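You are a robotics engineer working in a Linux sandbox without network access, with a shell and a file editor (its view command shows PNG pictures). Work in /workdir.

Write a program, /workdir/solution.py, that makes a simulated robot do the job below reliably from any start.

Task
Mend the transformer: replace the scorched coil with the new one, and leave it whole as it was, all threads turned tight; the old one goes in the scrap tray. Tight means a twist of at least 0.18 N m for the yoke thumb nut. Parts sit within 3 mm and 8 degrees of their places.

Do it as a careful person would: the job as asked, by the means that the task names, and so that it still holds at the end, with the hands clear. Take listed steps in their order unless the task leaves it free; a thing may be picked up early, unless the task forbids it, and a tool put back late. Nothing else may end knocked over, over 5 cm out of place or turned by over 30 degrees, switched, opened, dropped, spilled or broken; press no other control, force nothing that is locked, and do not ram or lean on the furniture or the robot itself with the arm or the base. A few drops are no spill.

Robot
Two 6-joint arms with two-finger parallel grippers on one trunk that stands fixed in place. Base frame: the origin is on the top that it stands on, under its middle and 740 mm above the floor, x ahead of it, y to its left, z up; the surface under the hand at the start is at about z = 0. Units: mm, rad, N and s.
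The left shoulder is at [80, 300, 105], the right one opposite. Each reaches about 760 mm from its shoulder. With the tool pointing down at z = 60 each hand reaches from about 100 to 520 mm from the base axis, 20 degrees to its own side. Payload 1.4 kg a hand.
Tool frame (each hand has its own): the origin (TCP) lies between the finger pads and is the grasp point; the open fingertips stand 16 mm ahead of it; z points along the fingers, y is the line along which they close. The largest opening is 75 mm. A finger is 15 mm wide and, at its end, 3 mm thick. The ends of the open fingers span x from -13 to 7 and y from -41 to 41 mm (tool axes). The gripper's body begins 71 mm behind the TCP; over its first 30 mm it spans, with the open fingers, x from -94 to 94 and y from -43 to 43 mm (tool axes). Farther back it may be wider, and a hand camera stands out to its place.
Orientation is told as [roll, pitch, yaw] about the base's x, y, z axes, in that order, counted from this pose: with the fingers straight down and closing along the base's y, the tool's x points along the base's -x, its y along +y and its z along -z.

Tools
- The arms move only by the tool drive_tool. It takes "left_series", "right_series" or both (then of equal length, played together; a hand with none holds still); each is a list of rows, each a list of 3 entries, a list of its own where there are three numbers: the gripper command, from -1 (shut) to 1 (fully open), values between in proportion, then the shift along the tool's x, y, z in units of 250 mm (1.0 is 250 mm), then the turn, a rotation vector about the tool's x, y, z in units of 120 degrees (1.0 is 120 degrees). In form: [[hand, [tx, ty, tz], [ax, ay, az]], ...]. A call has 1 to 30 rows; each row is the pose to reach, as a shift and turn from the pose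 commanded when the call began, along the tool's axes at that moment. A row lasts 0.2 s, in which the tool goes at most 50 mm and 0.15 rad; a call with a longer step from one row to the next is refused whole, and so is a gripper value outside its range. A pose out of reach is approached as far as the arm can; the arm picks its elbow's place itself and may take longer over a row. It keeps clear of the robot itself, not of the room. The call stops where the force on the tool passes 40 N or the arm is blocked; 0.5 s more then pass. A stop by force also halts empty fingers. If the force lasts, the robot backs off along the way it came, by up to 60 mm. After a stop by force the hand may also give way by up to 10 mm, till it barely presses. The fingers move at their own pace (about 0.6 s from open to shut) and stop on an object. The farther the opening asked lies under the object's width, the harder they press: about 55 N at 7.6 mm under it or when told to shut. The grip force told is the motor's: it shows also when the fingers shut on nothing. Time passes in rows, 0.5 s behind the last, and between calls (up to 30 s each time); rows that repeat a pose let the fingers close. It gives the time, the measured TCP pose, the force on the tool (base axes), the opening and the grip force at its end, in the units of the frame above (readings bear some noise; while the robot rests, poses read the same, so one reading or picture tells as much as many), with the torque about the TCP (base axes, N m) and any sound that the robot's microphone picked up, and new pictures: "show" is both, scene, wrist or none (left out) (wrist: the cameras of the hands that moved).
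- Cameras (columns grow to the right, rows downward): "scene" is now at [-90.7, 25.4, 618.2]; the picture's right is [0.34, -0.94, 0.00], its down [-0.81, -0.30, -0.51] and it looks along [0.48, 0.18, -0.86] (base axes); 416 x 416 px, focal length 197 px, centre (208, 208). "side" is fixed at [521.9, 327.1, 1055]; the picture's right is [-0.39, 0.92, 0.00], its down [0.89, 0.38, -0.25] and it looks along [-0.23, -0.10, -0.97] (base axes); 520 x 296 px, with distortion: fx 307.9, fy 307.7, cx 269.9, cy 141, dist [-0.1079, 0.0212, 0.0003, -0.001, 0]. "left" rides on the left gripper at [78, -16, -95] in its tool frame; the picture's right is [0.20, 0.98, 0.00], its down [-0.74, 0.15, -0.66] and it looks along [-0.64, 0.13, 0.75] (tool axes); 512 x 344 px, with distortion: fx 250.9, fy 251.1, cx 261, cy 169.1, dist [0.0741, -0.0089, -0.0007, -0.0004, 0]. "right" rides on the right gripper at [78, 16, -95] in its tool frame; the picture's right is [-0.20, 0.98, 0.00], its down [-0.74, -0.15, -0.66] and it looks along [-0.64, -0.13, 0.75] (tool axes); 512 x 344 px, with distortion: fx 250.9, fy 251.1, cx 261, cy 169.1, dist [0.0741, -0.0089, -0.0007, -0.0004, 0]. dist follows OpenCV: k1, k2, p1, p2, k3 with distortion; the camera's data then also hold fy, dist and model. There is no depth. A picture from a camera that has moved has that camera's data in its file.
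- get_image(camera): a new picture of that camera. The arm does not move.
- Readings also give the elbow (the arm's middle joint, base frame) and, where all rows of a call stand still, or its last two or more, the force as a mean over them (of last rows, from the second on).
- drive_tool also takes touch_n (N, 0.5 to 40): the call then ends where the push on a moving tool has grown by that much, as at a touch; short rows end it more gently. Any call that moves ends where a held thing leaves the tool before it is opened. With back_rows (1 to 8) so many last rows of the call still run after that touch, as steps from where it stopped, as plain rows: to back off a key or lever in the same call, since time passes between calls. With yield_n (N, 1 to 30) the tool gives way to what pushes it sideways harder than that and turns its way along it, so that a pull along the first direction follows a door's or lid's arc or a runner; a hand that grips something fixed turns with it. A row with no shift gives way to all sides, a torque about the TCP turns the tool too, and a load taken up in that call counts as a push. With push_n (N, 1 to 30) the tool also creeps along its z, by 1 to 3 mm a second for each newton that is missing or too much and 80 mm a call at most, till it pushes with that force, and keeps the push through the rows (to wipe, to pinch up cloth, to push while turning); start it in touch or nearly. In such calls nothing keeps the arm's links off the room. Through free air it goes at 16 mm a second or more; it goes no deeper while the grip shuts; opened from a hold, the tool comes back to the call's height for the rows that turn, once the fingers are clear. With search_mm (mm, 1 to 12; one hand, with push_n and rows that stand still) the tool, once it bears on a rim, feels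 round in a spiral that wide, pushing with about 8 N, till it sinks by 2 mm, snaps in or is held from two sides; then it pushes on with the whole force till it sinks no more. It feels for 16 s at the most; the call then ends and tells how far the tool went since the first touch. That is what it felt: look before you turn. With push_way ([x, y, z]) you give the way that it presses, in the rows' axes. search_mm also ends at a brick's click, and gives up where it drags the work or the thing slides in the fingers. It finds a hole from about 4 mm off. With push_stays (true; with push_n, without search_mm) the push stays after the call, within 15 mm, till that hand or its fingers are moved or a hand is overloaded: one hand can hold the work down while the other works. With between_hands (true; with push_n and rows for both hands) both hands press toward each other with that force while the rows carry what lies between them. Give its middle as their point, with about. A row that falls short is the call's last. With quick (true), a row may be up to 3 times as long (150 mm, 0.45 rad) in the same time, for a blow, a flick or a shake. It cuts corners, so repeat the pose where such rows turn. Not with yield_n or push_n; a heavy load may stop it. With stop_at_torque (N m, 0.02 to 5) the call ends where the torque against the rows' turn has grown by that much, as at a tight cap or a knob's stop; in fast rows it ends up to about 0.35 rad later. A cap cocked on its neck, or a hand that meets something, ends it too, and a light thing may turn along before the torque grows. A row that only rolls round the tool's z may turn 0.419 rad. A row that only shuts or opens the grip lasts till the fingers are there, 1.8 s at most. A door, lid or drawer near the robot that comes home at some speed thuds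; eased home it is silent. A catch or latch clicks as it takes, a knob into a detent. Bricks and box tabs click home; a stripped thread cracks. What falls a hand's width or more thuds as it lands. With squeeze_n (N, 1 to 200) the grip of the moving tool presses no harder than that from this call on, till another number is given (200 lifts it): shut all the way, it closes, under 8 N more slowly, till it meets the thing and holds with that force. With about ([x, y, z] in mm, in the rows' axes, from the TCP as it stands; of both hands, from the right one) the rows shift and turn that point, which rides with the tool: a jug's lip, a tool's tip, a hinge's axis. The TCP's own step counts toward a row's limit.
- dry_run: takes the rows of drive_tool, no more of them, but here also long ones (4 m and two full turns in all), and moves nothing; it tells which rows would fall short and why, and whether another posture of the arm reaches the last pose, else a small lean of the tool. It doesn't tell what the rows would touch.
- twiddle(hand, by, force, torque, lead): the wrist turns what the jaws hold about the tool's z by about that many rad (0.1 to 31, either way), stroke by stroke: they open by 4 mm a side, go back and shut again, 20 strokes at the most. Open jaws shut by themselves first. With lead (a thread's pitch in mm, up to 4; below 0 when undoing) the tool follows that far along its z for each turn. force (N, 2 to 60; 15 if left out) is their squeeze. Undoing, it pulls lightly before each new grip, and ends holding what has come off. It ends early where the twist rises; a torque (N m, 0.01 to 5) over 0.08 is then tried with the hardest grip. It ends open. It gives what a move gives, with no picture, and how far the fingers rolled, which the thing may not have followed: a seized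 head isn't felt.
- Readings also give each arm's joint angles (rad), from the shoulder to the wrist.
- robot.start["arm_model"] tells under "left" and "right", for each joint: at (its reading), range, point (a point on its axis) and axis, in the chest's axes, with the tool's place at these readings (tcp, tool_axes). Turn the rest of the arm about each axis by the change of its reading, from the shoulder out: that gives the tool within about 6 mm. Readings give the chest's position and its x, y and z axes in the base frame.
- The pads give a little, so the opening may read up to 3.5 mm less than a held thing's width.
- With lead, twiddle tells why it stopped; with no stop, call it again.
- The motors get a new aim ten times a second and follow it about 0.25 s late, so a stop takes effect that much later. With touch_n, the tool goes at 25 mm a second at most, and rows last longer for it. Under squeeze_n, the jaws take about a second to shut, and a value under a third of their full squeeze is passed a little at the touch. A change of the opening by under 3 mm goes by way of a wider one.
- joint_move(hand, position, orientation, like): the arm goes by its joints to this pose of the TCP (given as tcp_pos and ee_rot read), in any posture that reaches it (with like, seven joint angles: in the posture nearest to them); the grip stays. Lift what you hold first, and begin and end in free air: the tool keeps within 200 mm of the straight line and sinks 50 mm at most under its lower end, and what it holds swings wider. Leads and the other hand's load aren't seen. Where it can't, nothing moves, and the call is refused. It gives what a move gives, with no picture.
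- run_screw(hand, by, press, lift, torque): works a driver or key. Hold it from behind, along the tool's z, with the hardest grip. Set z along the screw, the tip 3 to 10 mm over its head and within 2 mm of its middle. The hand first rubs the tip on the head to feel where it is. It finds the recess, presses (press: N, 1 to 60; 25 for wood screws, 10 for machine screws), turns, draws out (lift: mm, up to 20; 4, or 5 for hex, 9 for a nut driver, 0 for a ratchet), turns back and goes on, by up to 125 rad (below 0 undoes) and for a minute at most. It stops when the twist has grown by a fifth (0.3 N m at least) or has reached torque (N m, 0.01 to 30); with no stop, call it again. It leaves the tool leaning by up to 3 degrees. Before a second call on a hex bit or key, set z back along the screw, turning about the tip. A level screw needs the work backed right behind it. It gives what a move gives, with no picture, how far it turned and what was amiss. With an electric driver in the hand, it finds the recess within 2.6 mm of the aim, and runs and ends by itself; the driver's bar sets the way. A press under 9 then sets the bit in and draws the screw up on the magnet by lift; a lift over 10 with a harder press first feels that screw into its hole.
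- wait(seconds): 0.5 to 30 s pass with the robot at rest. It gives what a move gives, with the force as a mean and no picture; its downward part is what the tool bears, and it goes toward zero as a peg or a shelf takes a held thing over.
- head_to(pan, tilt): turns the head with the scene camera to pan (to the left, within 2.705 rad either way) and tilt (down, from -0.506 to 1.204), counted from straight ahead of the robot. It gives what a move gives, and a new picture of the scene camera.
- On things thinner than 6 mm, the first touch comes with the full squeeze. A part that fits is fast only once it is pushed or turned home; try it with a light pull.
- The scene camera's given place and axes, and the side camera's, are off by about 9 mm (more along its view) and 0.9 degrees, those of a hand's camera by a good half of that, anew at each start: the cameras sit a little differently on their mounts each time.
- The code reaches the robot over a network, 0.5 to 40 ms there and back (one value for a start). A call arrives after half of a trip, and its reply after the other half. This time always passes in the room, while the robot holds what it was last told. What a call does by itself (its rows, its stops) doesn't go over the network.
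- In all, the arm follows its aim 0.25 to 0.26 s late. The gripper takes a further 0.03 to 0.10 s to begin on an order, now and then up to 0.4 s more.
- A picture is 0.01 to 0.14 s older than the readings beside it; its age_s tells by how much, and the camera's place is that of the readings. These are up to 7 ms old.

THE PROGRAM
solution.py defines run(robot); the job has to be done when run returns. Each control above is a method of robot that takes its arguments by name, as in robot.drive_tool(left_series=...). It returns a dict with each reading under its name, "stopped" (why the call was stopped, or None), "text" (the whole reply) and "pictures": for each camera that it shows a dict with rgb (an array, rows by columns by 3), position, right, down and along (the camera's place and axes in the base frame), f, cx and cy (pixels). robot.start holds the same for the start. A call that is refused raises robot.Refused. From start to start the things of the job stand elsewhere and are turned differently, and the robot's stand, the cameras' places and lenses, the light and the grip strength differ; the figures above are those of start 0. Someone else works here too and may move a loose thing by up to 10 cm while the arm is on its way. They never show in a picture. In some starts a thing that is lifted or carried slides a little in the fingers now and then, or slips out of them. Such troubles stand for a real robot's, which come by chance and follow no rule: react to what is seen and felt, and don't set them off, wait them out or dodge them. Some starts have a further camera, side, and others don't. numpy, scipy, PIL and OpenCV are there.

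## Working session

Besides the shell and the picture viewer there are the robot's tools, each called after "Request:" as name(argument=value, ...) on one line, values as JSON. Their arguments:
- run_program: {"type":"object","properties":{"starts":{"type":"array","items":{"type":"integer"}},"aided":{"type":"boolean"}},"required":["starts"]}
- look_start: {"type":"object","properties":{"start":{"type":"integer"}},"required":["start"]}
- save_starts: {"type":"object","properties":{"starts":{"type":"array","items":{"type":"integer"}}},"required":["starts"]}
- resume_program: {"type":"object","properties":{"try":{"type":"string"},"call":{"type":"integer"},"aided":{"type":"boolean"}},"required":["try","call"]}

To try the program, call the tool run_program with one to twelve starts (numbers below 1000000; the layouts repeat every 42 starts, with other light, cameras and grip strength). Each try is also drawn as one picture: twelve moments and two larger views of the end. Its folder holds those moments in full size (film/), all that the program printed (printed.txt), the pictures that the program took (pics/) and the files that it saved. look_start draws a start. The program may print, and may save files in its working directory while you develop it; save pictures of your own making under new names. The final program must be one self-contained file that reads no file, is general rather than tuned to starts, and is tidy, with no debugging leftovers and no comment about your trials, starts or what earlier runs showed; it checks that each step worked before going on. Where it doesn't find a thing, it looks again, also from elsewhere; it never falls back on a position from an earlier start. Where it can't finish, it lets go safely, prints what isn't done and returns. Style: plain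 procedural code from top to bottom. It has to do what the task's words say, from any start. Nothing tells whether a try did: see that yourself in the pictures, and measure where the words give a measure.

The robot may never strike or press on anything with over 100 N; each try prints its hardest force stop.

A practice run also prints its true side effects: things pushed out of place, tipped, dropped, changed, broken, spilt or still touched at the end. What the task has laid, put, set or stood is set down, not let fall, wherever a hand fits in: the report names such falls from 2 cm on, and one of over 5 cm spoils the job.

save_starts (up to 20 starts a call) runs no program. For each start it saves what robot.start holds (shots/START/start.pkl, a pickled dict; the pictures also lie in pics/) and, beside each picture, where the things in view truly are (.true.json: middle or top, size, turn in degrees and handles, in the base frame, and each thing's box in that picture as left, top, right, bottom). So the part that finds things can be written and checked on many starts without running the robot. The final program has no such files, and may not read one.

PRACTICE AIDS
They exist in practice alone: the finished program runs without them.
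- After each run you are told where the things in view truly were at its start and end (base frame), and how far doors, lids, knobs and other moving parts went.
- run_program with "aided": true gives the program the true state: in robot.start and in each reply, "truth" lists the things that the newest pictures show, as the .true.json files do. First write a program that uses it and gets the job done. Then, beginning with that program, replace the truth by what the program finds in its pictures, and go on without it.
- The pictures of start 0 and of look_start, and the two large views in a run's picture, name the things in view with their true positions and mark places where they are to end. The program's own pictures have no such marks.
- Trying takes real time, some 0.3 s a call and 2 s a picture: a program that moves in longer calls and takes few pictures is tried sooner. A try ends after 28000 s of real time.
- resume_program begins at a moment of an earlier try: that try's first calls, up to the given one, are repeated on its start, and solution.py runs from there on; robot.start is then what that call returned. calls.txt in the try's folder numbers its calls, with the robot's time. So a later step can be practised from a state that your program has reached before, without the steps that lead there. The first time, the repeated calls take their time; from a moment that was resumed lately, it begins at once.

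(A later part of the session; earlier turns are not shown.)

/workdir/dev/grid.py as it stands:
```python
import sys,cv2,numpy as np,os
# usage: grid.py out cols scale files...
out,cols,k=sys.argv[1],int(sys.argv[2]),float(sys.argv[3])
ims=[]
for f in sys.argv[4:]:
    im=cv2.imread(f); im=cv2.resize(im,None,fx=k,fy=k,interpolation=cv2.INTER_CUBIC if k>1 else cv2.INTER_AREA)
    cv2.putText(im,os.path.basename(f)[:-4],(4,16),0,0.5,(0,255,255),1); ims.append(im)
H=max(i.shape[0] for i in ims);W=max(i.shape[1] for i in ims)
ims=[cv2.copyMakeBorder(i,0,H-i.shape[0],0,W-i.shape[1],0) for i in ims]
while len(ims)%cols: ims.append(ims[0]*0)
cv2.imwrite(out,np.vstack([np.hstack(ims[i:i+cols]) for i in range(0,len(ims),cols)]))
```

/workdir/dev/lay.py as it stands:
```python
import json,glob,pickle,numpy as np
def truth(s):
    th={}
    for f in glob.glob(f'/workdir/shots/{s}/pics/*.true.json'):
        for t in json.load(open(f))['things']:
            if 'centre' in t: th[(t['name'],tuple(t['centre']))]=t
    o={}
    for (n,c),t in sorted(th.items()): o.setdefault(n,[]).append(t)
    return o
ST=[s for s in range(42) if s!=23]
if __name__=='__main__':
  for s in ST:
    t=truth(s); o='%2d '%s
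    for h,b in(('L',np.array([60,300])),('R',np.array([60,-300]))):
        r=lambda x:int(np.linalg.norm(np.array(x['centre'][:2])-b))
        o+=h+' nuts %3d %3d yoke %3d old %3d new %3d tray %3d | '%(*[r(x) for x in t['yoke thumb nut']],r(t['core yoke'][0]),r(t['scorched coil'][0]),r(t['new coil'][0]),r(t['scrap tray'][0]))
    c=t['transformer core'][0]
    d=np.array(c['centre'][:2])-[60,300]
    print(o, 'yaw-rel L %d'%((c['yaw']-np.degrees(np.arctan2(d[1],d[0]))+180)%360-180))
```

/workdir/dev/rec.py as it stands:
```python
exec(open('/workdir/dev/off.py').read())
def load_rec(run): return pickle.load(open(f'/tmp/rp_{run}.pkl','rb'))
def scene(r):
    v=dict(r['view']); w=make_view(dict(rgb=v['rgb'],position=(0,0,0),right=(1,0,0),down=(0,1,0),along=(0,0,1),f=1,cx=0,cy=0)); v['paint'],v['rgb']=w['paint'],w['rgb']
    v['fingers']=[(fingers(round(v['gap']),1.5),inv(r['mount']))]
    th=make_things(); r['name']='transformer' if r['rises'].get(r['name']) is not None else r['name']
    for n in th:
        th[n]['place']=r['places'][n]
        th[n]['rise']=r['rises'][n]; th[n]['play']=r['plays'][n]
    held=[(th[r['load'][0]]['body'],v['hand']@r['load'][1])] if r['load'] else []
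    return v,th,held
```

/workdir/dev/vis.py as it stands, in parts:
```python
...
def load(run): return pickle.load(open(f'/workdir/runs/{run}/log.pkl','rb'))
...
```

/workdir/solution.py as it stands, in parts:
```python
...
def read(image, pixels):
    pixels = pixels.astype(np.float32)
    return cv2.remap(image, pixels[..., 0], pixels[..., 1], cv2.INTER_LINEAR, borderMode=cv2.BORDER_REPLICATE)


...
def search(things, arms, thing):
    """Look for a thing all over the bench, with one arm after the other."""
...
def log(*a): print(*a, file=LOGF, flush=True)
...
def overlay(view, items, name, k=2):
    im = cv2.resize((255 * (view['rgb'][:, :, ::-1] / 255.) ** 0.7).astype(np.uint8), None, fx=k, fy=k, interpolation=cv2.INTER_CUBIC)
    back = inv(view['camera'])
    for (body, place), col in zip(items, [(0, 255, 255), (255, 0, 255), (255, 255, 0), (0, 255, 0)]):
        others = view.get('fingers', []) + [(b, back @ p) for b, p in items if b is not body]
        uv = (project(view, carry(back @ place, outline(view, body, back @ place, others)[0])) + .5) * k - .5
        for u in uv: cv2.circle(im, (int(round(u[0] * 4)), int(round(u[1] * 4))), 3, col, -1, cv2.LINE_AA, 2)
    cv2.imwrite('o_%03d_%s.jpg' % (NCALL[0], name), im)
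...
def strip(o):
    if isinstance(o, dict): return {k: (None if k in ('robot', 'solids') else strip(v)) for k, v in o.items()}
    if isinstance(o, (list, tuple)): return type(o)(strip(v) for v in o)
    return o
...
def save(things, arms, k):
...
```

```bash
cd /workdir && cat > dev/clean.py <<'EOF'
import glob, re, ast
src = "".join(open(f).read() for f in sorted(glob.glob('/workdir/src/[a-h]_*.py')))
out = []
for line in src.split('\n'):
    s = line.strip()
    if s.startswith(('log(', 'overlay(', 'save(', 'shown = [(body, place)]', 'shown.append(', 'if place is not None: overlay', 'if place is not None: [overlay')) or s.endswith('# dev'):
        continue
    out.append(line)
text = '\n'.join(out)
ast.parse(text)
assert not re.search(r'(?<![\w.])(log|overlay|save|show|six)\(', text), re.findall(r'.*(?<![\w.])(?:log|overlay|save|show|six)\(.*', text)
open('/workdir/solution.py', 'w').write(text)
print(len(out), 'lines;', [i + 1 for i, l in enumerate(out) if len(l) > 120])
EOF
python3 dev/clean.py; grep -v "^#\|   spot\|  rise\|  twist\|   likely\|   fit\|  load\|     on thing" runs/026_start20/log.txt | cut -c1-200 | sed -n 1,200p | grep -n -v "watch transformer 0.[6-9]" | tail -90
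```

```text
1708 lines; [217, 984, 1500]
64:STEP bring ('old coil', 'tray')
66:  on seat old coil 0.94 [-0.1 -0.0 -0.6 | -0.1 0.1 0.2]
67:grasp old coil tray 0.97 yaw 3.14 tilt 0.0
71:  watch tray 0.88 (444.3 239.5 -2.7 | yaw 14.0 lean 1.3) [ -1.56   1.57   9.1   23.28  52.63 -83.61]
72:set down old coil (437.2 240.7 2.6 | yaw -166.1 lean 0.5) 1.3
73:  watch old coil 0.78 (436.9 241.9 3.0 | yaw -166.0 lean 0.6) [ -1.56   1.57   9.1   23.28  52.63 -83.61]
74:CHECKPOINT 196 next step 5
75:STEP bring ('new coil', 'transformer')
76:grasp new coil transformer 1.44 yaw -1.57 tilt 0.0
77:  watch new coil 0.84 (115.9 88.2 1.8 | yaw 67.1 lean 0.4) [ -1.56   1.57   9.1   23.28  52.63 -83.61]
78:  watch new coil 0.79 (115.6 89.5 1.6 | yaw 67.3 lean 0.3) [ -1.56   1.57   9.1   23.28  52.63 -83.61]
79:  watch new coil 0.77 (114.5 89.5 1.9 | yaw 67.1 lean 0.2) [ -1.56   1.57   9.1   23.28  52.63 -83.61]
81:DROP new coil from (292.4 8.1 95.9 | yaw -35.3 lean 0.6)
82:SETBACK the new coil slipped out of the fingers
83:STEP bring ('new coil', 'transformer')
85:  on seat new coil 0.94 [-0.3 0.3 -0.2 | -0.2 -0.1 0.3]
86:CHECKPOINT 215 next step 6
87:STEP bring ('yoke', 'transformer')
88:righting yoke 1.01 roll -0.82 -> 0.0 hand (348.3 326.3 32.5 | yaw 19.0 lean 47.2)
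89:  watch yoke 0.41 (320.0 287.6 6.3 | yaw 19.0 lean 47.5) [ -0.87   3.11   8.19  24.42  51.8  -82.65]
90:SETBACK the yoke isn't where it was
91:STEP bring ('yoke', 'transformer')
92:unravel far yoke 0.23 (351.8 312.4 2.1 | yaw 19.1 lean 21.8)
93:unravel near yoke 0.21 (355.1 304.9 14.7 | yaw 18.8 lean 100.9)
94:EXAMINED False yoke [351.83 315.86  22.28] (354.7 307.5 14.1 | yaw 19.0 lean 47.2) TRUE [([356.0, 306.0, 14.0], -162.0, 90)]
95:unravel far yoke 0.35 (355.1 307.9 14.6 | yaw -153.1 lean 86.4)
96:unravel near yoke 0.18 (351.5 303.2 19.1 | yaw -158.6 lean 86.2)
97:EXAMINED False yoke [351.83 315.86  22.28] (354.7 307.5 14.1 | yaw 19.0 lean 47.2) TRUE [([356.0, 306.0, 14.0], -162.0, 90)]
98:fingers [0.97 0.86 0.94 0.97 0.95] [-1.1 -3.0 10.1 | 0.2 -0.0 0.2]
99:unravel far yoke 0.2 (762.0 350.5 15.9 | yaw -59.8 lean 41.9)
100:SETBACK the right arm was stopped: stopped in row 18 (right hand): the arm was blocked (forearm on something outside); the commanded pose is now the measured one
101:STEP bring ('yoke', 'transformer')
102:unravel far yoke 0.21 (351.9 305.2 19.8 | yaw -158.9 lean 90.0)
103:unravel near yoke 0.22 (350.9 304.7 19.7 | yaw -159.7 lean 89.1)
104:EXAMINED False yoke [351.83 315.86  22.28] (354.7 307.5 14.1 | yaw 19.0 lean 47.2) TRUE [([356.0, 306.0, 14.0], -162.0, 90)]
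105:unravel far yoke 0.28 (355.5 307.9 14.7 | yaw -152.3 lean 82.0)
106:unravel near yoke 0.19 (392.0 323.4 3.2 | yaw -160.3 lean 32.8)
107:EXAMINED False yoke [351.83 315.86  22.28] (354.7 307.5 14.1 | yaw 19.0 lean 47.2) TRUE [([356.0, 306.0, 14.0], -162.0, 90)]
108:unravel far yoke 0.13 (726.3 344.2 32.9 | yaw 61.2 lean 73.1)
109:SETBACK the right arm was stopped: stopped in row 8 (right hand): the force on the tool passed its limit at 40 N (the readings are from after the stop); the commanded pose is now the measured one
110:STEP bring ('yoke', 'transformer')
111:unravel far yoke 0.21 (353.3 305.5 16.6 | yaw -160.1 lean 89.0)
112:unravel near yoke 0.23 (353.5 304.8 17.2 | yaw -158.9 lean 92.8)
113:EXAMINED False yoke [351.83 315.86  22.28] (354.7 307.5 14.1 | yaw 19.0 lean 47.2) TRUE [([356.0, 306.0, 14.0], -162.0, 90)]
114:unravel far yoke 0.2 (350.0 320.4 -14.9 | yaw -161.7 lean 7.9)
115:unravel near yoke 0.22 (354.0 305.2 16.8 | yaw -159.8 lean 94.2)
116:EXAMINED False yoke [351.83 315.86  22.28] (354.7 307.5 14.1 | yaw 19.0 lean 47.2) TRUE [([356.0, 306.0, 14.0], -162.0, 90)]
117:unravel far yoke 0.05 (762.6 357.7 23.3 | yaw -131.8 lean 45.6)
118:EXAMINED False yoke [351.83 315.86  22.28] (354.7 307.5 14.1 | yaw 19.0 lean 47.2) TRUE [([356.0, 306.0, 14.0], -162.0, 90)]
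119:SETBACK the yoke is nowhere to be seen
120:STEP bring ('yoke', 'transformer')
121:unravel far yoke 0.22 (354.3 305.3 16.5 | yaw -160.0 lean 98.1)
122:unravel near yoke 0.21 (354.3 305.6 16.1 | yaw -157.7 lean 102.7)
123:EXAMINED False yoke [351.83 315.86  22.28] (354.7 307.5 14.1 | yaw 19.0 lean 47.2) TRUE [([356.0, 306.0, 14.0], -162.0, 90)]
124:unravel far yoke 0.4 (369.9 312.2 3.1 | yaw -158.9 lean 90.3)
125:unravel near yoke 0.26 (352.0 303.7 14.7 | yaw -159.6 lean 86.2)
126:EXAMINED True yoke [348.32 315.06  15.49] (352.0 303.7 14.7 | yaw 20.4 lean 86.2) TRUE [([356.0, 306.0, 14.0], -162.0, 90)]
127:righting yoke 3.06 roll -1.51 -> -0.69 hand (349.3 314.3 30.4 | yaw 17.8 lean 4.6)
128:  watch yoke 0.35 (352.0 307.3 15.3 | yaw 20.4 lean 85.8) [ -0.87   3.11   8.19  24.42  51.8  -82.65]
129:SETBACK the yoke isn't where it was
130:STEP bring ('yoke', 'transformer')
131:unravel far yoke 0.21 (354.3 304.4 15.1 | yaw -160.4 lean 103.6)
132:unravel near yoke 0.22 (354.7 305.8 15.0 | yaw -159.5 lean 97.2)
133:EXAMINED False yoke [348.32 315.06  15.49] (352.0 303.7 14.7 | yaw 20.4 lean 86.2) TRUE [([356.0, 306.0, 14.0], -162.0, 90)]
134:unravel far yoke 0.2 (352.6 321.3 1.7 | yaw 19.9 lean 8.1)
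135:unravel near yoke 0.23 (353.1 304.3 16.3 | yaw -160.3 lean 90.5)
136:EXAMINED False yoke [348.32 315.06  15.49] (352.0 303.7 14.7 | yaw 20.4 lean 86.2) TRUE [([356.0, 306.0, 14.0], -162.0, 90)]
137:unravel far yoke 0.07 (794.2 374.9 15.3 | yaw 9.5 lean 36.6)
138:EXAMINED False yoke [348.32 315.06  15.49] (352.0 303.7 14.7 | yaw 20.4 lean 86.2) TRUE [([356.0, 306.0, 14.0], -162.0, 90)]
139:SETBACK the yoke is nowhere to be seen
140:STEP bring ('yoke', 'transformer')
141:unravel far yoke 0.2 (353.1 305.1 15.7 | yaw -160.3 lean 87.1)
142:unravel near yoke 0.21 (353.8 305.4 18.2 | yaw -159.8 lean 100.1)
143:EXAMINED False yoke [348.32 315.06  15.49] (352.0 303.7 14.7 | yaw 20.4 lean 86.2) TRUE [([356.0, 306.0, 14.0], -162.0, 90)]
144:unravel far yoke 0.33 (353.0 307.5 11.9 | yaw -156.4 lean 89.5)
145:unravel near yoke 0.26 (354.9 307.3 13.6 | yaw -160.7 lean 47.1)
146:EXAMINED True yoke [352.14 315.64  21.78] (354.9 307.3 13.6 | yaw 19.3 lean 47.1) TRUE [([356.0, 306.0, 14.0], -162.0, 90)]
147:righting yoke 1.24 roll -0.82 -> 0.0 hand (348.6 326.1 32.0 | yaw 19.3 lean 47.1)
148:  watch yoke 0.46 (318.2 286.3 5.4 | yaw 18.9 lean 47.6) [ -0.87   3.11   8.19  24.42  51.8  -82.65]
149:SETBACK the yoke isn't where it was
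150:STEP bring ('yoke', 'transformer')
151:unravel far yoke 0.16 (394.9 330.3 -1.0 | yaw -161.0 lean 12.9)
152:unravel near yoke 0.19 (352.5 304.6 18.6 | yaw -160.3 lean 92.4)
153:EXAMINED False yoke [352.14 315.64  21.78] (354.9 307.3 13.6 | yaw 19.3 lean 47.1) TRUE [([356.0, 306.0, 14.0], -162.0, 90)]
154:unravel far yoke 0.33 (352.4 307.2 14.5 | yaw -157.3 lean 89.9)
155:unravel near yoke 0.2 (353.3 304.1 19.7 | yaw -159.0 lean 87.3)
156:EXAMINED False yoke [352.14 315.64  21.78] (354.9 307.3 13.6 | yaw 19.3 lean 47.1) TRUE [([356.0, 306.0, 14.0], -162.0, 90)]
157:unravel far yoke 0.14 (757.9 361.0 36.9 | yaw 74.0 lean 155.6)
158:SETBACK the right arm was stopped: stopped in row 2 (right hand): the arm was blocked (forearm on something outside); the commanded pose is now the measured one
159:GAVE UP it went wrong again and again
```

```bash
cd /workdir && grep -v "^#\|   spot\|  rise\|  twist\|   likely\|   fit\|  load\|     on thing" runs/026_start20/log.txt | cut -c1-200 | sed -n 30,63p | grep -v "  watch"; ls runs/026_start20/o_*fall* | head -30; sed -n 1,400p runs/026_start20/log.txt | grep -n "   fit\|   likely" | head -40
```

```text
  pull 8.0
free place second nut 1.04 (229.4 283.0 0.0 | yaw 155.3 lean 0.0)
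DROP second nut from (246.5 262.5 142.3 | yaw 166.5 lean 0.2)
SETBACK the second nut slipped out of the fingers
STEP bring ('second nut', 'bench')
unravel far second nut 0.66 (295.5 203.9 -5.2 | yaw 108.7 lean 0.8)
unravel near second nut 0.69 (292.7 204.5 -1.5 | yaw -111.1 lean 1.1)
EXAMINED True second nut [292.73 204.48   8.5 ] (292.7 204.5 -1.5 | yaw -111.1 lean 0.0) TRUE [([300.0, 193.0, 8.0], 5.0, 0), ([214.0, 174.0, 8.0], -35.0, 0)]
CHECKPOINT 115 next step 3
STEP bring ('yoke', 'bench')
grasp yoke bench 0.83 yaw 3.14 tilt 0.0
free place yoke 1.96 (337.2 385.7 0.0 | yaw -162.8 lean 0.0)
DROP yoke from (339.8 388.1 139.0 | yaw -162.7 lean 0.2)
SETBACK the yoke slipped out of the fingers
STEP bring ('yoke', 'bench')
unravel far yoke 0.15 (378.1 327.4 -10.4 | yaw -163.1 lean 15.7)
unravel near yoke 0.18 (355.6 303.8 11.4 | yaw -159.5 lean 68.9)
EXAMINED False yoke [339.17 387.5  150.71] (339.1 387.5 138.7 | yaw -162.7 lean 0.2) TRUE [([356.0, 306.0, 14.0], -162.0, 90)]
unravel far yoke 0.21 (348.9 307.3 10.0 | yaw -149.7 lean 66.4)
unravel near yoke 0.26 (354.7 307.5 14.1 | yaw -161.0 lean 47.2)
EXAMINED True yoke [351.83 315.86  22.28] (354.7 307.5 14.1 | yaw 19.0 lean 47.2) TRUE [([356.0, 306.0, 14.0], -162.0, 90)]
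CHECKPOINT 161 next step 4
STEP bring ('old coil', 'tray')
grasp old coil tray 0.89 yaw 0.0 tilt 0.0
DROP old coil from (287.8 6.8 65.2 | yaw -125.7 lean 0.7)
SETBACK the old coil slipped out of the fingers
runs/026_start20/o_115_fall0.jpg
runs/026_start20/o_115_fall1.jpg
runs/026_start20/o_115_fall2.jpg
runs/026_start20/o_142_fall0.jpg
runs/026_start20/o_142_fall1.jpg
runs/026_start20/o_142_fall2.jpg
runs/026_start20/o_160_fall0.jpg
runs/026_start20/o_160_fall1.jpg
runs/026_start20/o_160_fall2.jpg
runs/026_start20/o_231_fall0.jpg
runs/026_start20/o_231_fall1.jpg
runs/026_start20/o_231_fall2.jpg
runs/026_start20/o_249_fall0.jpg
runs/026_start20/o_249_fall1.jpg
runs/026_start20/o_249_fall2.jpg
runs/026_start20/o_281_fall0.jpg
runs/026_start20/o_281_fall1.jpg
runs/026_start20/o_281_fall2.jpg
runs/026_start20/o_299_fall0.jpg
runs/026_start20/o_299_fall1.jpg
runs/026_start20/o_299_fall2.jpg
runs/026_start20/o_331_fall0.jpg
runs/026_start20/o_331_fall1.jpg
runs/026_start20/o_331_fall2.jpg
runs/026_start20/o_349_fall0.jpg
runs/026_start20/o_349_fall1.jpg
runs/026_start20/o_349_fall2.jpg
runs/026_start20/o_361_fall0.jpg
runs/026_start20/o_361_fall1.jpg
runs/026_start20/o_361_fall2.jpg
213:   likely 0 (295.9 203.4 -5.2 | yaw 108.9 lean 0.0) 2.09
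214:   likely 0.7 (302.3 205.3 -3.1 | yaw -87.5 lean 40.1) 2.06
215:   likely 1.6 (303.8 203.7 6.6 | yaw -95.2 lean 90.0) 1.79
216:   likely 3.1 (295.2 203.5 14.4 | yaw 0.0 lean 180.0) 2.0
217:   fit second nut (295.5 203.9 -5.2 | yaw 108.7 lean 0.8) [0.83 0.62 0.85]
218:   fit second nut (301.2 200.4 -2.8 | yaw -118.8 lean 40.4) [0.69 0.47 0.7 ]
219:   fit second nut (287.5 209.1 5.9 | yaw 56.9 lean 95.2) [0.58 0.33 0.58]
220:   fit second nut (294.3 203.5 15.2 | yaw -113.1 lean 174.4) [0.72 0.62 0.7 ]
228:   likely 0 (292.8 203.8 -0.8 | yaw -111.4 lean 0.0) 3.7
229:   likely 0.7 (299.1 204.9 3.0 | yaw -83.0 lean 40.1) 3.32
230:   likely 1.6 (295.9 195.2 10.4 | yaw -157.3 lean 90.0) 3.09
231:   likely 3.1 (293.2 204.4 19.1 | yaw 0.0 lean 180.0) 3.34
232:   fit second nut (292.7 204.5 -1.5 | yaw -111.1 lean 1.1) [0.78 0.76 0.87]
233:   fit second nut (299.1 201.8 1.3 | yaw -112.9 lean 41.7) [0.63 0.5  0.7 ]
234:   fit second nut (303.8 203.1 8.7 | yaw -98.8 lean 88.1) [0.56 0.29 0.46]
235:   fit second nut (293.2 204.5 18.9 | yaw 169.2 lean 178.8) [0.65 0.63 0.71]
269:   likely 0 (374.4 323.9 -5.5 | yaw -163.1 lean 16.4) 0.49
270:   likely 1.6 (894.2 199.5 51.2 | yaw -159.2 lean 74.3) 0.2
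271:   likely 3.1 (876.4 194.6 63.7 | yaw -161.4 lean 101.9) 0.09
272:   fit yoke (378.1 327.4 -10.4 | yaw -163.1 lean 15.7) [0.39 0.05 0.07]
273:   fit yoke (894.0 216.1 50.3 | yaw -69.2 lean 75.5) [0.05 0.   0.  ]
274:   fit yoke (880.3 205.4 64.6 | yaw -100.6 lean 100.6) [0.06 0.   0.  ]
282:   likely 0 (392.9 323.9 -7.6 | yaw 20.1 lean 24.6) 0.72
283:   likely 1.6 (364.6 308.4 14.2 | yaw -158.0 lean 68.0) 0.44
284:   likely 3.1 (372.6 312.8 22.4 | yaw -14.2 lean 157.8) 0.37
285:   fit yoke (394.5 328.0 -0.3 | yaw 18.9 lean 16.8) [0.15 0.2  0.23]
286:   fit yoke (355.6 303.8 11.4 | yaw -159.5 lean 68.9) [0.29 0.22 0.12]
287:   fit yoke (372.4 305.9 23.9 | yaw 165.4 lean 157.2) [0.13 0.08 0.09]
302:   likely 0 (366.0 324.4 -6.8 | yaw 22.4 lean 17.8) 0.47
303:   likely 1.6 (352.9 309.0 14.5 | yaw -149.7 lean 56.6) 0.26
304:   likely 3.1 (884.3 215.2 70.2 | yaw -113.8 lean 130.0) 0.1
305:   fit yoke (350.9 324.2 -16.4 | yaw 21.0 lean 13.6) [0.4  0.32 0.1  0.07 0.  ]
306:   fit yoke (348.9 307.3 10.0 | yaw -149.7 lean 66.4) [0.4  0.36 0.1  0.09 0.  ]
307:   fit yoke (866.2 208.0 68.8 | yaw 45.6 lean 132.4) [0.   0.   0.   0.04 0.  ]
315:   likely 0 (374.0 321.9 -4.1 | yaw -162.4 lean 17.0) 0.75
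316:   likely 1.6 (368.8 311.9 10.7 | yaw -164.4 lean 50.7) 0.62
317:   likely 3.1 (382.8 320.0 14.5 | yaw 173.2 lean 109.7) 0.09
318:   fit yoke (374.4 324.9 -1.9 | yaw -161.0 lean 9.2) [0.16 0.27 0.16]
319:   fit yoke (354.7 307.5 14.1 | yaw -161.0 lean 47.2) [0.26 0.35 0.31]
320:   fit yoke (386.0 306.2 14.6 | yaw 53.7 lean 105.4) [0.04 0.14 0.03]
```

```bash
cd /workdir && python3 dev/grid.py /tmp/g.png 3 0.5 runs/026_start20/o_142_fall?.jpg runs/026_start20/o_249_fall?.jpg
```

```text
(no output)
```

View /tmp/g.png

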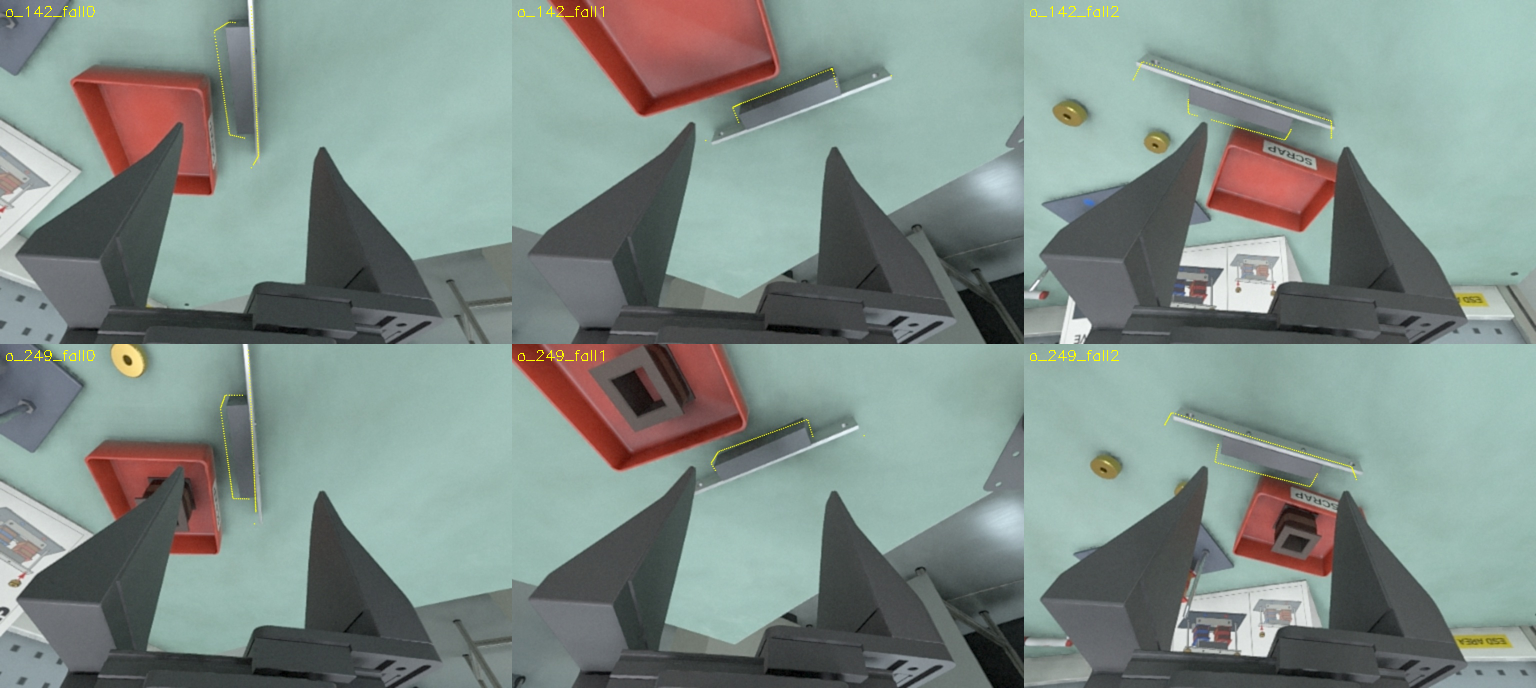

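```bash
cd /workdir && cat dev/replay2.py dev/tf.py dev/off.py; ls /tmp/lk_* /tmp/rp_* 2>/dev/null; df -h /workdir /tmp | tail -2
```

```text
"""replay2 RUN: feeds the logged replies to that run's program; records every look -> /tmp/lk_RUN.pkl"""
import sys,pickle,os,time,types
run=sys.argv[1]; L=pickle.load(open(f'/workdir/runs/{run}/log.pkl','rb'))
s=int(run.split('start')[1]); st=pickle.load(open(f'/workdir/shots/{s}/start.pkl','rb'))
os.makedirs('/tmp/rp'+run,exist_ok=True); os.chdir('/tmp/rp'+run)
G={'__name__':'sol'}; exec(compile(open(f'/workdir/runs/{run}/solution.py').read(),'sol','exec'),G)
class End(BaseException): pass
class R:
    start=st; Refused=KeyError; i=0
    def __getattr__(s,name):
        def call(**kw):
            if R.i>=len(L): raise End
            R.i+=1; return L[R.i-1]['r']
        return call
REC={}; G['overlay']=lambda *a,**k:None; G['save']=lambda *a:None
TH=[None]; m0=G['make_things']
def make_things(): TH[0]=m0(); return TH[0]
G['make_things']=make_things
l0=G['look']
def look(arm):
    v=l0(arm); ld=arm['load']; things=TH[0]
    REC[L[R.i-1]['n']]=dict(n=L[R.i-1]['n'],view={k:(x.astype('uint8') if k=='rgb' else x) for k,x in v.items() if k not in('paint','fingers')},mount=arm['mount'],name='transformer',crowding=arm['crowding'].astype('float16'),
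        rises={n:t_.get('rise') for n,t_ in things.items()},places={n:t_['place'] for n,t_ in things.items()},plays={n:t_['play'] for n,t_ in things.items()},load=ld and (ld['thing']['name'],ld['in_hand'],ld['seized']),truth=L[R.i-1]['r'].get('truth'))
    return v
G['look']=look
try: G['main'](G['Spy'](R()))
except End: pass
print(len(REC),list(REC))
pickle.dump(REC,open(f'/tmp/lk_{run}.pkl','wb'))
exec(open('/workdir/dev/rec.py').read())
if 'unravel' not in globals(): exec(compile(open('/workdir/dev/fall.py').read(),'fall.py','exec'))
def log(*a): print(*a)
def case(run,ns,name,tn):
    R=pickle.load(open(f'/tmp/lk_{run}.pkl','rb')); views=[]
    for n in ns:
        v,th,_=scene(R[n]); views.append(v)
    th=scene(R[ns[0]])[1]; arm=dict(crowding=R[ns[0]]['crowding'].astype('float32')); part=th[name]
    print(run,ns,[(t['centre'],t['yaw'],t['tilt']) for t in R[ns[0]]['truth'] if t['name']==tn and 'centre' in t])
    t=time.time(); sure,place=unravel(th,arm,views,part); print('  =>',round(sure,2),show(place),'%.1fs'%(time.time()-t),"")
    return [draw(v,[(part["body"],place)]) for v in views]
if __name__=='__main__':
    ims=[]
    for ns in ((226,228,230),(247,249,251),(269,271,273),(293,301,315)): ims+=case('025_start41',ns,'first nut','yoke thumb nut')
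    ims+=case('025_start14',(136,138,147),'yoke','core yoke')
    grid([cv2.resize(i,None,fx=.75,fy=.75,interpolation=cv2.INTER_AREA) for i in ims],4)
import pickle,sys,time,glob,os,types
sys.path.insert(0,'/workdir/dev')
for f in sorted(glob.glob('/workdir/src/[a-h]_*.py')): exec(compile(open(f).read(),f,'exec'))
np.set_printoptions(precision=2,suppress=True,linewidth=200)
import lay
ST=lay.ST
def start_of(s): return pickle.load(open(f'/workdir/shots/{s}/start.pkl','rb'))
def arms_of(st):
    r=types.SimpleNamespace(start=st); return [make_arm(r,n) for n in('left','right')]
def tp(t): return flat(*t['centre'][:2],t['foot_top_z'][0],np.radians(t['yaw']))
def show(m): return '(%.1f %.1f %.1f | yaw %.1f lean %.1f)' % (*m[:3, 3], np.degrees(yaw_of(m)), np.degrees(lean_of(m)))
def six(v): return '[%.1f %.1f %.1f | %.1f %.1f %.1f]' % (*v[:3], *np.degrees(v[3:]))
def log(*a): pass
def overlay(*a): pass
def draw(view,items,k=1,gam=0.7):
    im=cv2.resize((255*(view['rgb'][:,:,::-1]/255.)**gam).astype(np.uint8),None,fx=k,fy=k,interpolation=cv2.INTER_CUBIC)
    back=inv(view['camera'])
    for (body,place),col in zip(items,[(0,255,255),(255,0,255),(255,255,0),(0,255,0)]*3):
        others=view.get('fingers',[])+[(b,back@p) for b,p in items if p is not place]
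        uv=(project(view,carry(back@place,outline(view,body,back@place,others)[0]))+.5)*k-.5
        for u in uv: cv2.circle(im,(int(round(u[0]*4)),int(round(u[1]*4))),3,col,-1,cv2.LINE_AA,2)
    return im
def grid(ims,cols,out='/workdir/dev/m.png'):
    H=max(i.shape[0] for i in ims);W=max(i.shape[1] for i in ims)
    ims=[cv2.copyMakeBorder(i,0,H-i.shape[0],0,W-i.shape[1],0) for i in ims]
    while len(ims)%cols: ims.append(ims[0]*0)
    cv2.imwrite(out,np.vstack([np.hstack(ims[i:i+cols]) for i in range(0,len(ims),cols)]))
/tmp/lk_025_start14.pkl
/tmp/lk_025_start41.pkl
/tmp/rp_019_start0.pkl
/tmp/rp_019_start3.pkl
/tmp/rp_020_start3.pkl
/tmp/rp_020_start7.pkl
/dev/vda        252G  4.5G   77G   6% /
/dev/vda        252G  4.5G   77G   6% /
```

```bash
cd /workdir && grep -v "^#\|   spot\|  rise\|  twist\|   likely\|   fit\|  load\|     on thing" runs/026_start22/log.txt | cut -c1-220 | grep -v "  watch transformer 0.[6-9]" | sed -n 10,110p
```

```text
  pull 7.6
free place first nut 1.23 (125.4 121.4 0.0 | yaw 102.2 lean 0.0)
SETBACK the first nut slipped out of the fingers
STEP bring ('first nut', 'bench')
unravel far first nut 0.44 (190.3 224.7 -0.8 | yaw -71.9 lean 2.3)
unravel near first nut 0.38 (190.6 225.4 -1.9 | yaw 0.9 lean 2.2)
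EXAMINED True first nut [190.64 225.44   8.11] (190.6 225.4 -1.9 | yaw 0.9 lean 0.0) TRUE [([240.0, 361.0, 111.0], -78.0, 0), ([200.0, 224.0, 12.0], 71.0, 157)]
grasp first nut bench 9.56 yaw -2.62 tilt 0.1
  watch first nut 0.73 (191.7 225.2 -2.4 | yaw 1.0 lean 0.1) [ 0.35 -1.51  8.32 41.24 37.84 46.57]
  watch first nut 0.0 (191.7 225.2 -2.4 | yaw 1.0 lean 0.0) [ 0.35 -1.51  8.32 41.24 37.84 46.57]
SETBACK the first nut isn't where it was
STEP bring ('first nut', 'bench')
unravel far first nut 0.4 (191.2 224.8 -3.2 | yaw 82.3 lean 1.7)
unravel near first nut 0.36 (197.8 227.2 1.9 | yaw -75.5 lean 38.2)
EXAMINED True first nut [191.91 225.41   9.76] (197.8 227.2 1.9 | yaw -73.5 lean 38.2) TRUE [([240.0, 361.0, 111.0], -78.0, 0), ([200.0, 224.0, 12.0], 71.0, 157)]
righting first nut 10.13 roll 0.67 -> 0.0 hand (191.1 225.1 19.7 | yaw 16.5 lean 4.8)
  watch first nut 0.77 (199.8 229.7 -2.5 | yaw -72.1 lean 38.6) [ 0.35 -1.51  8.32 41.24 37.84 46.57]
SETBACK the left arm has met something
STEP bring ('first nut', 'bench')
righting first nut 21.24 roll 0.67 -> 0.0 hand (192.0 227.2 15.1 | yaw 16.0 lean 10.9)
  watch first nut 0.94 (203.2 230.1 -7.2 | yaw -73.8 lean 38.9) [ 0.35 -1.51  8.32 41.24 37.84 46.57]
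  watch first nut 0.84 (202.2 232.2 -7.2 | yaw -73.8 lean 38.9) [ 0.35 -1.51  8.32 41.24 37.84 46.57]
SETBACK the left arm was stopped: stopped in row 5 (left hand): the force on the tool passed its limit at 48 N (the readings are from after the stop); the commanded pose is now the measured one
STEP bring ('first nut', 'bench')
righting first nut 49.84 roll 0.68 -> 0.0 hand (195.4 230.0 10.5 | yaw -163.7 lean 5.5)
  watch first nut 0.92 (195.7 223.9 -6.1 | yaw -75.1 lean 38.0) [ 0.35 -1.51  8.32 41.24 37.84 46.57]
  watch first nut 0.43 (190.1 224.3 -4.7 | yaw -73.1 lean 37.8) [ 0.35 -1.51  8.32 41.24 37.84 46.57]
SETBACK the first nut isn't where it was
STEP bring ('first nut', 'bench')
unravel far first nut 0.4 (197.3 228.5 3.3 | yaw -70.3 lean 38.0)
unravel near first nut 0.37 (196.7 229.0 2.6 | yaw -68.5 lean 37.0)
EXAMINED True first nut [191.23 226.49  10.55] (196.7 229.0 2.6 | yaw 115.5 lean 37.0) TRUE [([240.0, 361.0, 111.0], -78.0, 0), ([200.0, 224.0, 12.0], 71.0, 157)]
righting first nut 11.86 roll -0.65 -> 0.0 hand (191.7 226.8 20.5 | yaw -154.7 lean 3.1)
  watch first nut 0.8 (196.3 225.8 0.8 | yaw 114.1 lean 36.9) [ 0.35 -1.51  8.32 41.24 37.84 46.57]
  watch first nut 0.0 (196.3 225.8 0.8 | yaw 116.1 lean 36.9) [ 0.35 -1.51  8.32 41.24 37.84 46.57]
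SETBACK the first nut isn't where it was
STEP bring ('first nut', 'bench')
unravel far first nut 0.43 (191.3 225.1 -2.5 | yaw -40.5 lean 3.1)
unravel near first nut 0.4 (196.6 229.4 3.2 | yaw -63.7 lean 37.1)
EXAMINED True first nut [191.2  226.66  11.13] (196.6 229.4 3.2 | yaw 118.3 lean 37.1) TRUE [([240.0, 361.0, 111.0], -78.0, 0), ([200.0, 224.0, 12.0], 71.0, 157)]
righting first nut 8.96 roll -0.65 -> 0.0 hand (191.6 227.0 21.1 | yaw -151.9 lean 3.0)
  watch first nut 0.67 (195.4 227.5 2.9 | yaw 117.9 lean 36.9) [ 0.35 -1.51  8.32 41.24 37.84 46.57]
  watch first nut 0.52 (193.3 227.6 3.3 | yaw 117.9 lean 36.8) [ 0.35 -1.51  8.32 41.24 37.84 46.57]
  watch first nut 0.0 (193.3 227.6 3.3 | yaw 117.9 lean 36.8) [ 0.35 -1.51  8.32 41.24 37.84 46.57]
SETBACK the first nut isn't where it was
STEP bring ('first nut', 'bench')
unravel far first nut 0.41 (196.7 229.4 3.4 | yaw -57.4 lean 38.1)
unravel near first nut 0.36 (197.3 228.6 2.8 | yaw -67.9 lean 38.6)
EXAMINED True first nut [191.51 226.31  10.63] (197.3 228.6 2.8 | yaw 112.1 lean 38.6) TRUE [([240.0, 361.0, 111.0], -78.0, 0), ([200.0, 224.0, 12.0], 71.0, 157)]
righting first nut 13.05 roll -0.67 -> 0.0 hand (189.9 225.7 20.5 | yaw 22.1 lean 10.0)
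  watch first nut 0.56 (199.3 229.6 0.9 | yaw 113.7 lean 38.9) [ 0.35 -1.51  8.32 41.24 37.84 46.57]
SETBACK the left arm has met something
GAVE UP it went wrong again and again
```

```bash
cd /workdir && ls runs/026_start22/o_* | sed -n 14,45p | xargs -n1 basename | tr '\n' ' '; cat runs/026_start22/printed.txt | head -20; python3 - <<'EOF'
import sys; sys.path.insert(0,'dev')
import lay, pickle
L=pickle.load(open('runs/026_start22/log.pkl','rb'))
for t in L[-1]['r']['truth']: print(t)
for l in L[::-1]:
    if l['r'].get('truth'):
        for t in l['r']['truth']: print({k:t[k] for k in t if k in('name','centre','yaw','tilt','size')})
        break
EOF
```

```text
o_068_fall0.jpg o_068_fall1.jpg o_068_fall2.jpg o_070_watch.jpg o_072_lost.jpg o_087_fall0.jpg o_087_fall1.jpg o_087_fall2.jpg o_089_watch.jpg o_095_watch.jpg o_097_watch.jpg o_103_watch.jpg o_105_lost.jpg o_120_fall0.jpg o_120_fall1.jpg o_120_fall2.jpg o_122_watch.jpg o_124_lost.jpg o_139_fall0.jpg o_139_fall1.jpg o_139_fall2.jpg o_141_watch.jpg o_143_watch.jpg o_145_lost.jpg o_160_fall0.jpg o_160_fall1.jpg o_160_fall2.jpg o_162_watch.jpg Setback: the first nut slipped out of the fingers.
Setback: the first nut isn't where it was.
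Setback: the left arm has met something.
Setback: the left arm was stopped: stopped in row 5 (left hand): the force on the tool passed its limit at 48 N (the readings are from after the stop); the commanded pose is now the measured one.
Setback: the first nut isn't where it was.
Setback: the first nut isn't where it was.
Setback: the first nut isn't where it was.
Setback: the left arm has met something.
gave up at ['first nut', 'bench']
{'name': 'transformer core', 'centre': [258.0, 275.0, 57.0], 'size': [220.0, 110.0, 114.0], 'yaw': -78.0, 'tilt': 0, 'foot_top_z': [0.0, 114.0]}
{'name': 'red transformer coil', 'centre': [250.0, 313.0, 55.0], 'size': [50.0, 50.0, 44.0], 'yaw': -78.0, 'tilt': 0, 'foot_top_z': [33.0, 77.0]}
{'name': 'new coil', 'centre': [266.0, 93.0, 22.0], 'size': [50.0, 50.0, 44.0], 'yaw': -46.0, 'tilt': 0, 'foot_top_z': [0.0, 44.0]}
{'name': 'core yoke', 'centre': [258.0, 275.0, 91.0], 'size': [200.0, 28.0, 24.0], 'yaw': -78.0, 'tilt': 0, 'foot_top_z': [79.0, 103.0]}
{'name': 'yoke thumb nut', 'centre': [240.0, 361.0, 111.0], 'size': [26.0, 26.0, 16.0], 'yaw': -78.0, 'tilt': 0, 'foot_top_z': [103.0, 119.0]}
{'name': 'yoke thumb nut', 'centre': [200.0, 224.0, 12.0], 'size': [26.0, 26.0, 16.0], 'yaw': 71.0, 'tilt': 157, 'foot_top_z': [-2.0, 27.0]}
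{'name': 'scorched coil', 'centre': [266.0, 237.0, 55.0], 'size': [50.0, 50.0, 44.0], 'yaw': -78.0, 'tilt': 0, 'foot_top_z': [33.0, 77.0]}
{'name': 'scrap tray', 'top': [197.0, 583.0, 4.0], 'size': [140.0, 110.0], 'yaw': -115.0}
{'name': 'marker pen', 'centre': [480.0, -210.0, 9.0], 'size': [135.0, 20.0, 18.0], 'yaw': -110.0, 'tilt': 0, 'foot_top_z': [0.0, 18.0]}
{'name': 'leaflet', 'centre': [480.0, 258.0, 133.0], 'size': [420.0, 193.0, 265.0], 'yaw': -91.0, 'tilt': 0, 'foot_top_z': [0.0, 265.0]}
{'name': 'scrap tray', 'centre': [197.0, 583.0, 20.0], 'size': [150.0, 120.0, 40.0], 'yaw': -115.0, 'tilt': 0, 'foot_top_z': [0.0, 40.0]}
{'name': 'transformer core', 'centre': [258.0, 275.0, 57.0], 'size': [220.0, 110.0, 114.0], 'yaw': -78.0, 'tilt': 0}
{'name': 'red transformer coil', 'centre': [250.0, 313.0, 55.0], 'size': [50.0, 50.0, 44.0], 'yaw': -78.0, 'tilt': 0}
{'name': 'new coil', 'centre': [266.0, 93.0, 22.0], 'size': [50.0, 50.0, 44.0], 'yaw': -46.0, 'tilt': 0}
{'name': 'core yoke', 'centre': [258.0, 275.0, 91.0], 'size': [200.0, 28.0, 24.0], 'yaw': -78.0, 'tilt': 0}
{'name': 'yoke thumb nut', 'centre': [240.0, 361.0, 111.0], 'size': [26.0, 26.0, 16.0], 'yaw': -78.0, 'tilt': 0}
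{'name': 'yoke thumb nut', 'centre': [200.0, 224.0, 12.0], 'size': [26.0, 26.0, 16.0], 'yaw': 71.0, 'tilt': 157}
{'name': 'scorched coil', 'centre': [266.0, 237.0, 55.0], 'size': [50.0, 50.0, 44.0], 'yaw': -78.0, 'tilt': 0}
{'name': 'scrap tray', 'size': [140.0, 110.0], 'yaw': -115.0}
{'name': 'marker pen', 'centre': [480.0, -210.0, 9.0], 'size': [135.0, 20.0, 18.0], 'yaw': -110.0, 'tilt': 0}
{'name': 'leaflet', 'centre': [480.0, 258.0, 133.0], 'size': [420.0, 193.0, 265.0], 'yaw': -91.0, 'tilt': 0}
{'name': 'scrap tray', 'centre': [197.0, 583.0, 20.0], 'size': [150.0, 120.0, 40.0], 'yaw': -115.0, 'tilt': 0}
```

```bash
cd /workdir && python3 dev/grid.py /tmp/g.png 3 0.5 runs/026_start22/o_068_fall?.jpg runs/026_start22/o_070_watch.jpg runs/026_start22/o_072_lost.jpg runs/026_start22/o_089_watch.jpg; (python3 dev/replay2.py 026_start22 > /tmp/r22.txt 2>&1 &) ; (python3 dev/replay2.py 026_start20 > /tmp/r20.txt 2>&1 &); sleep 1
```

```text
(no output)
```

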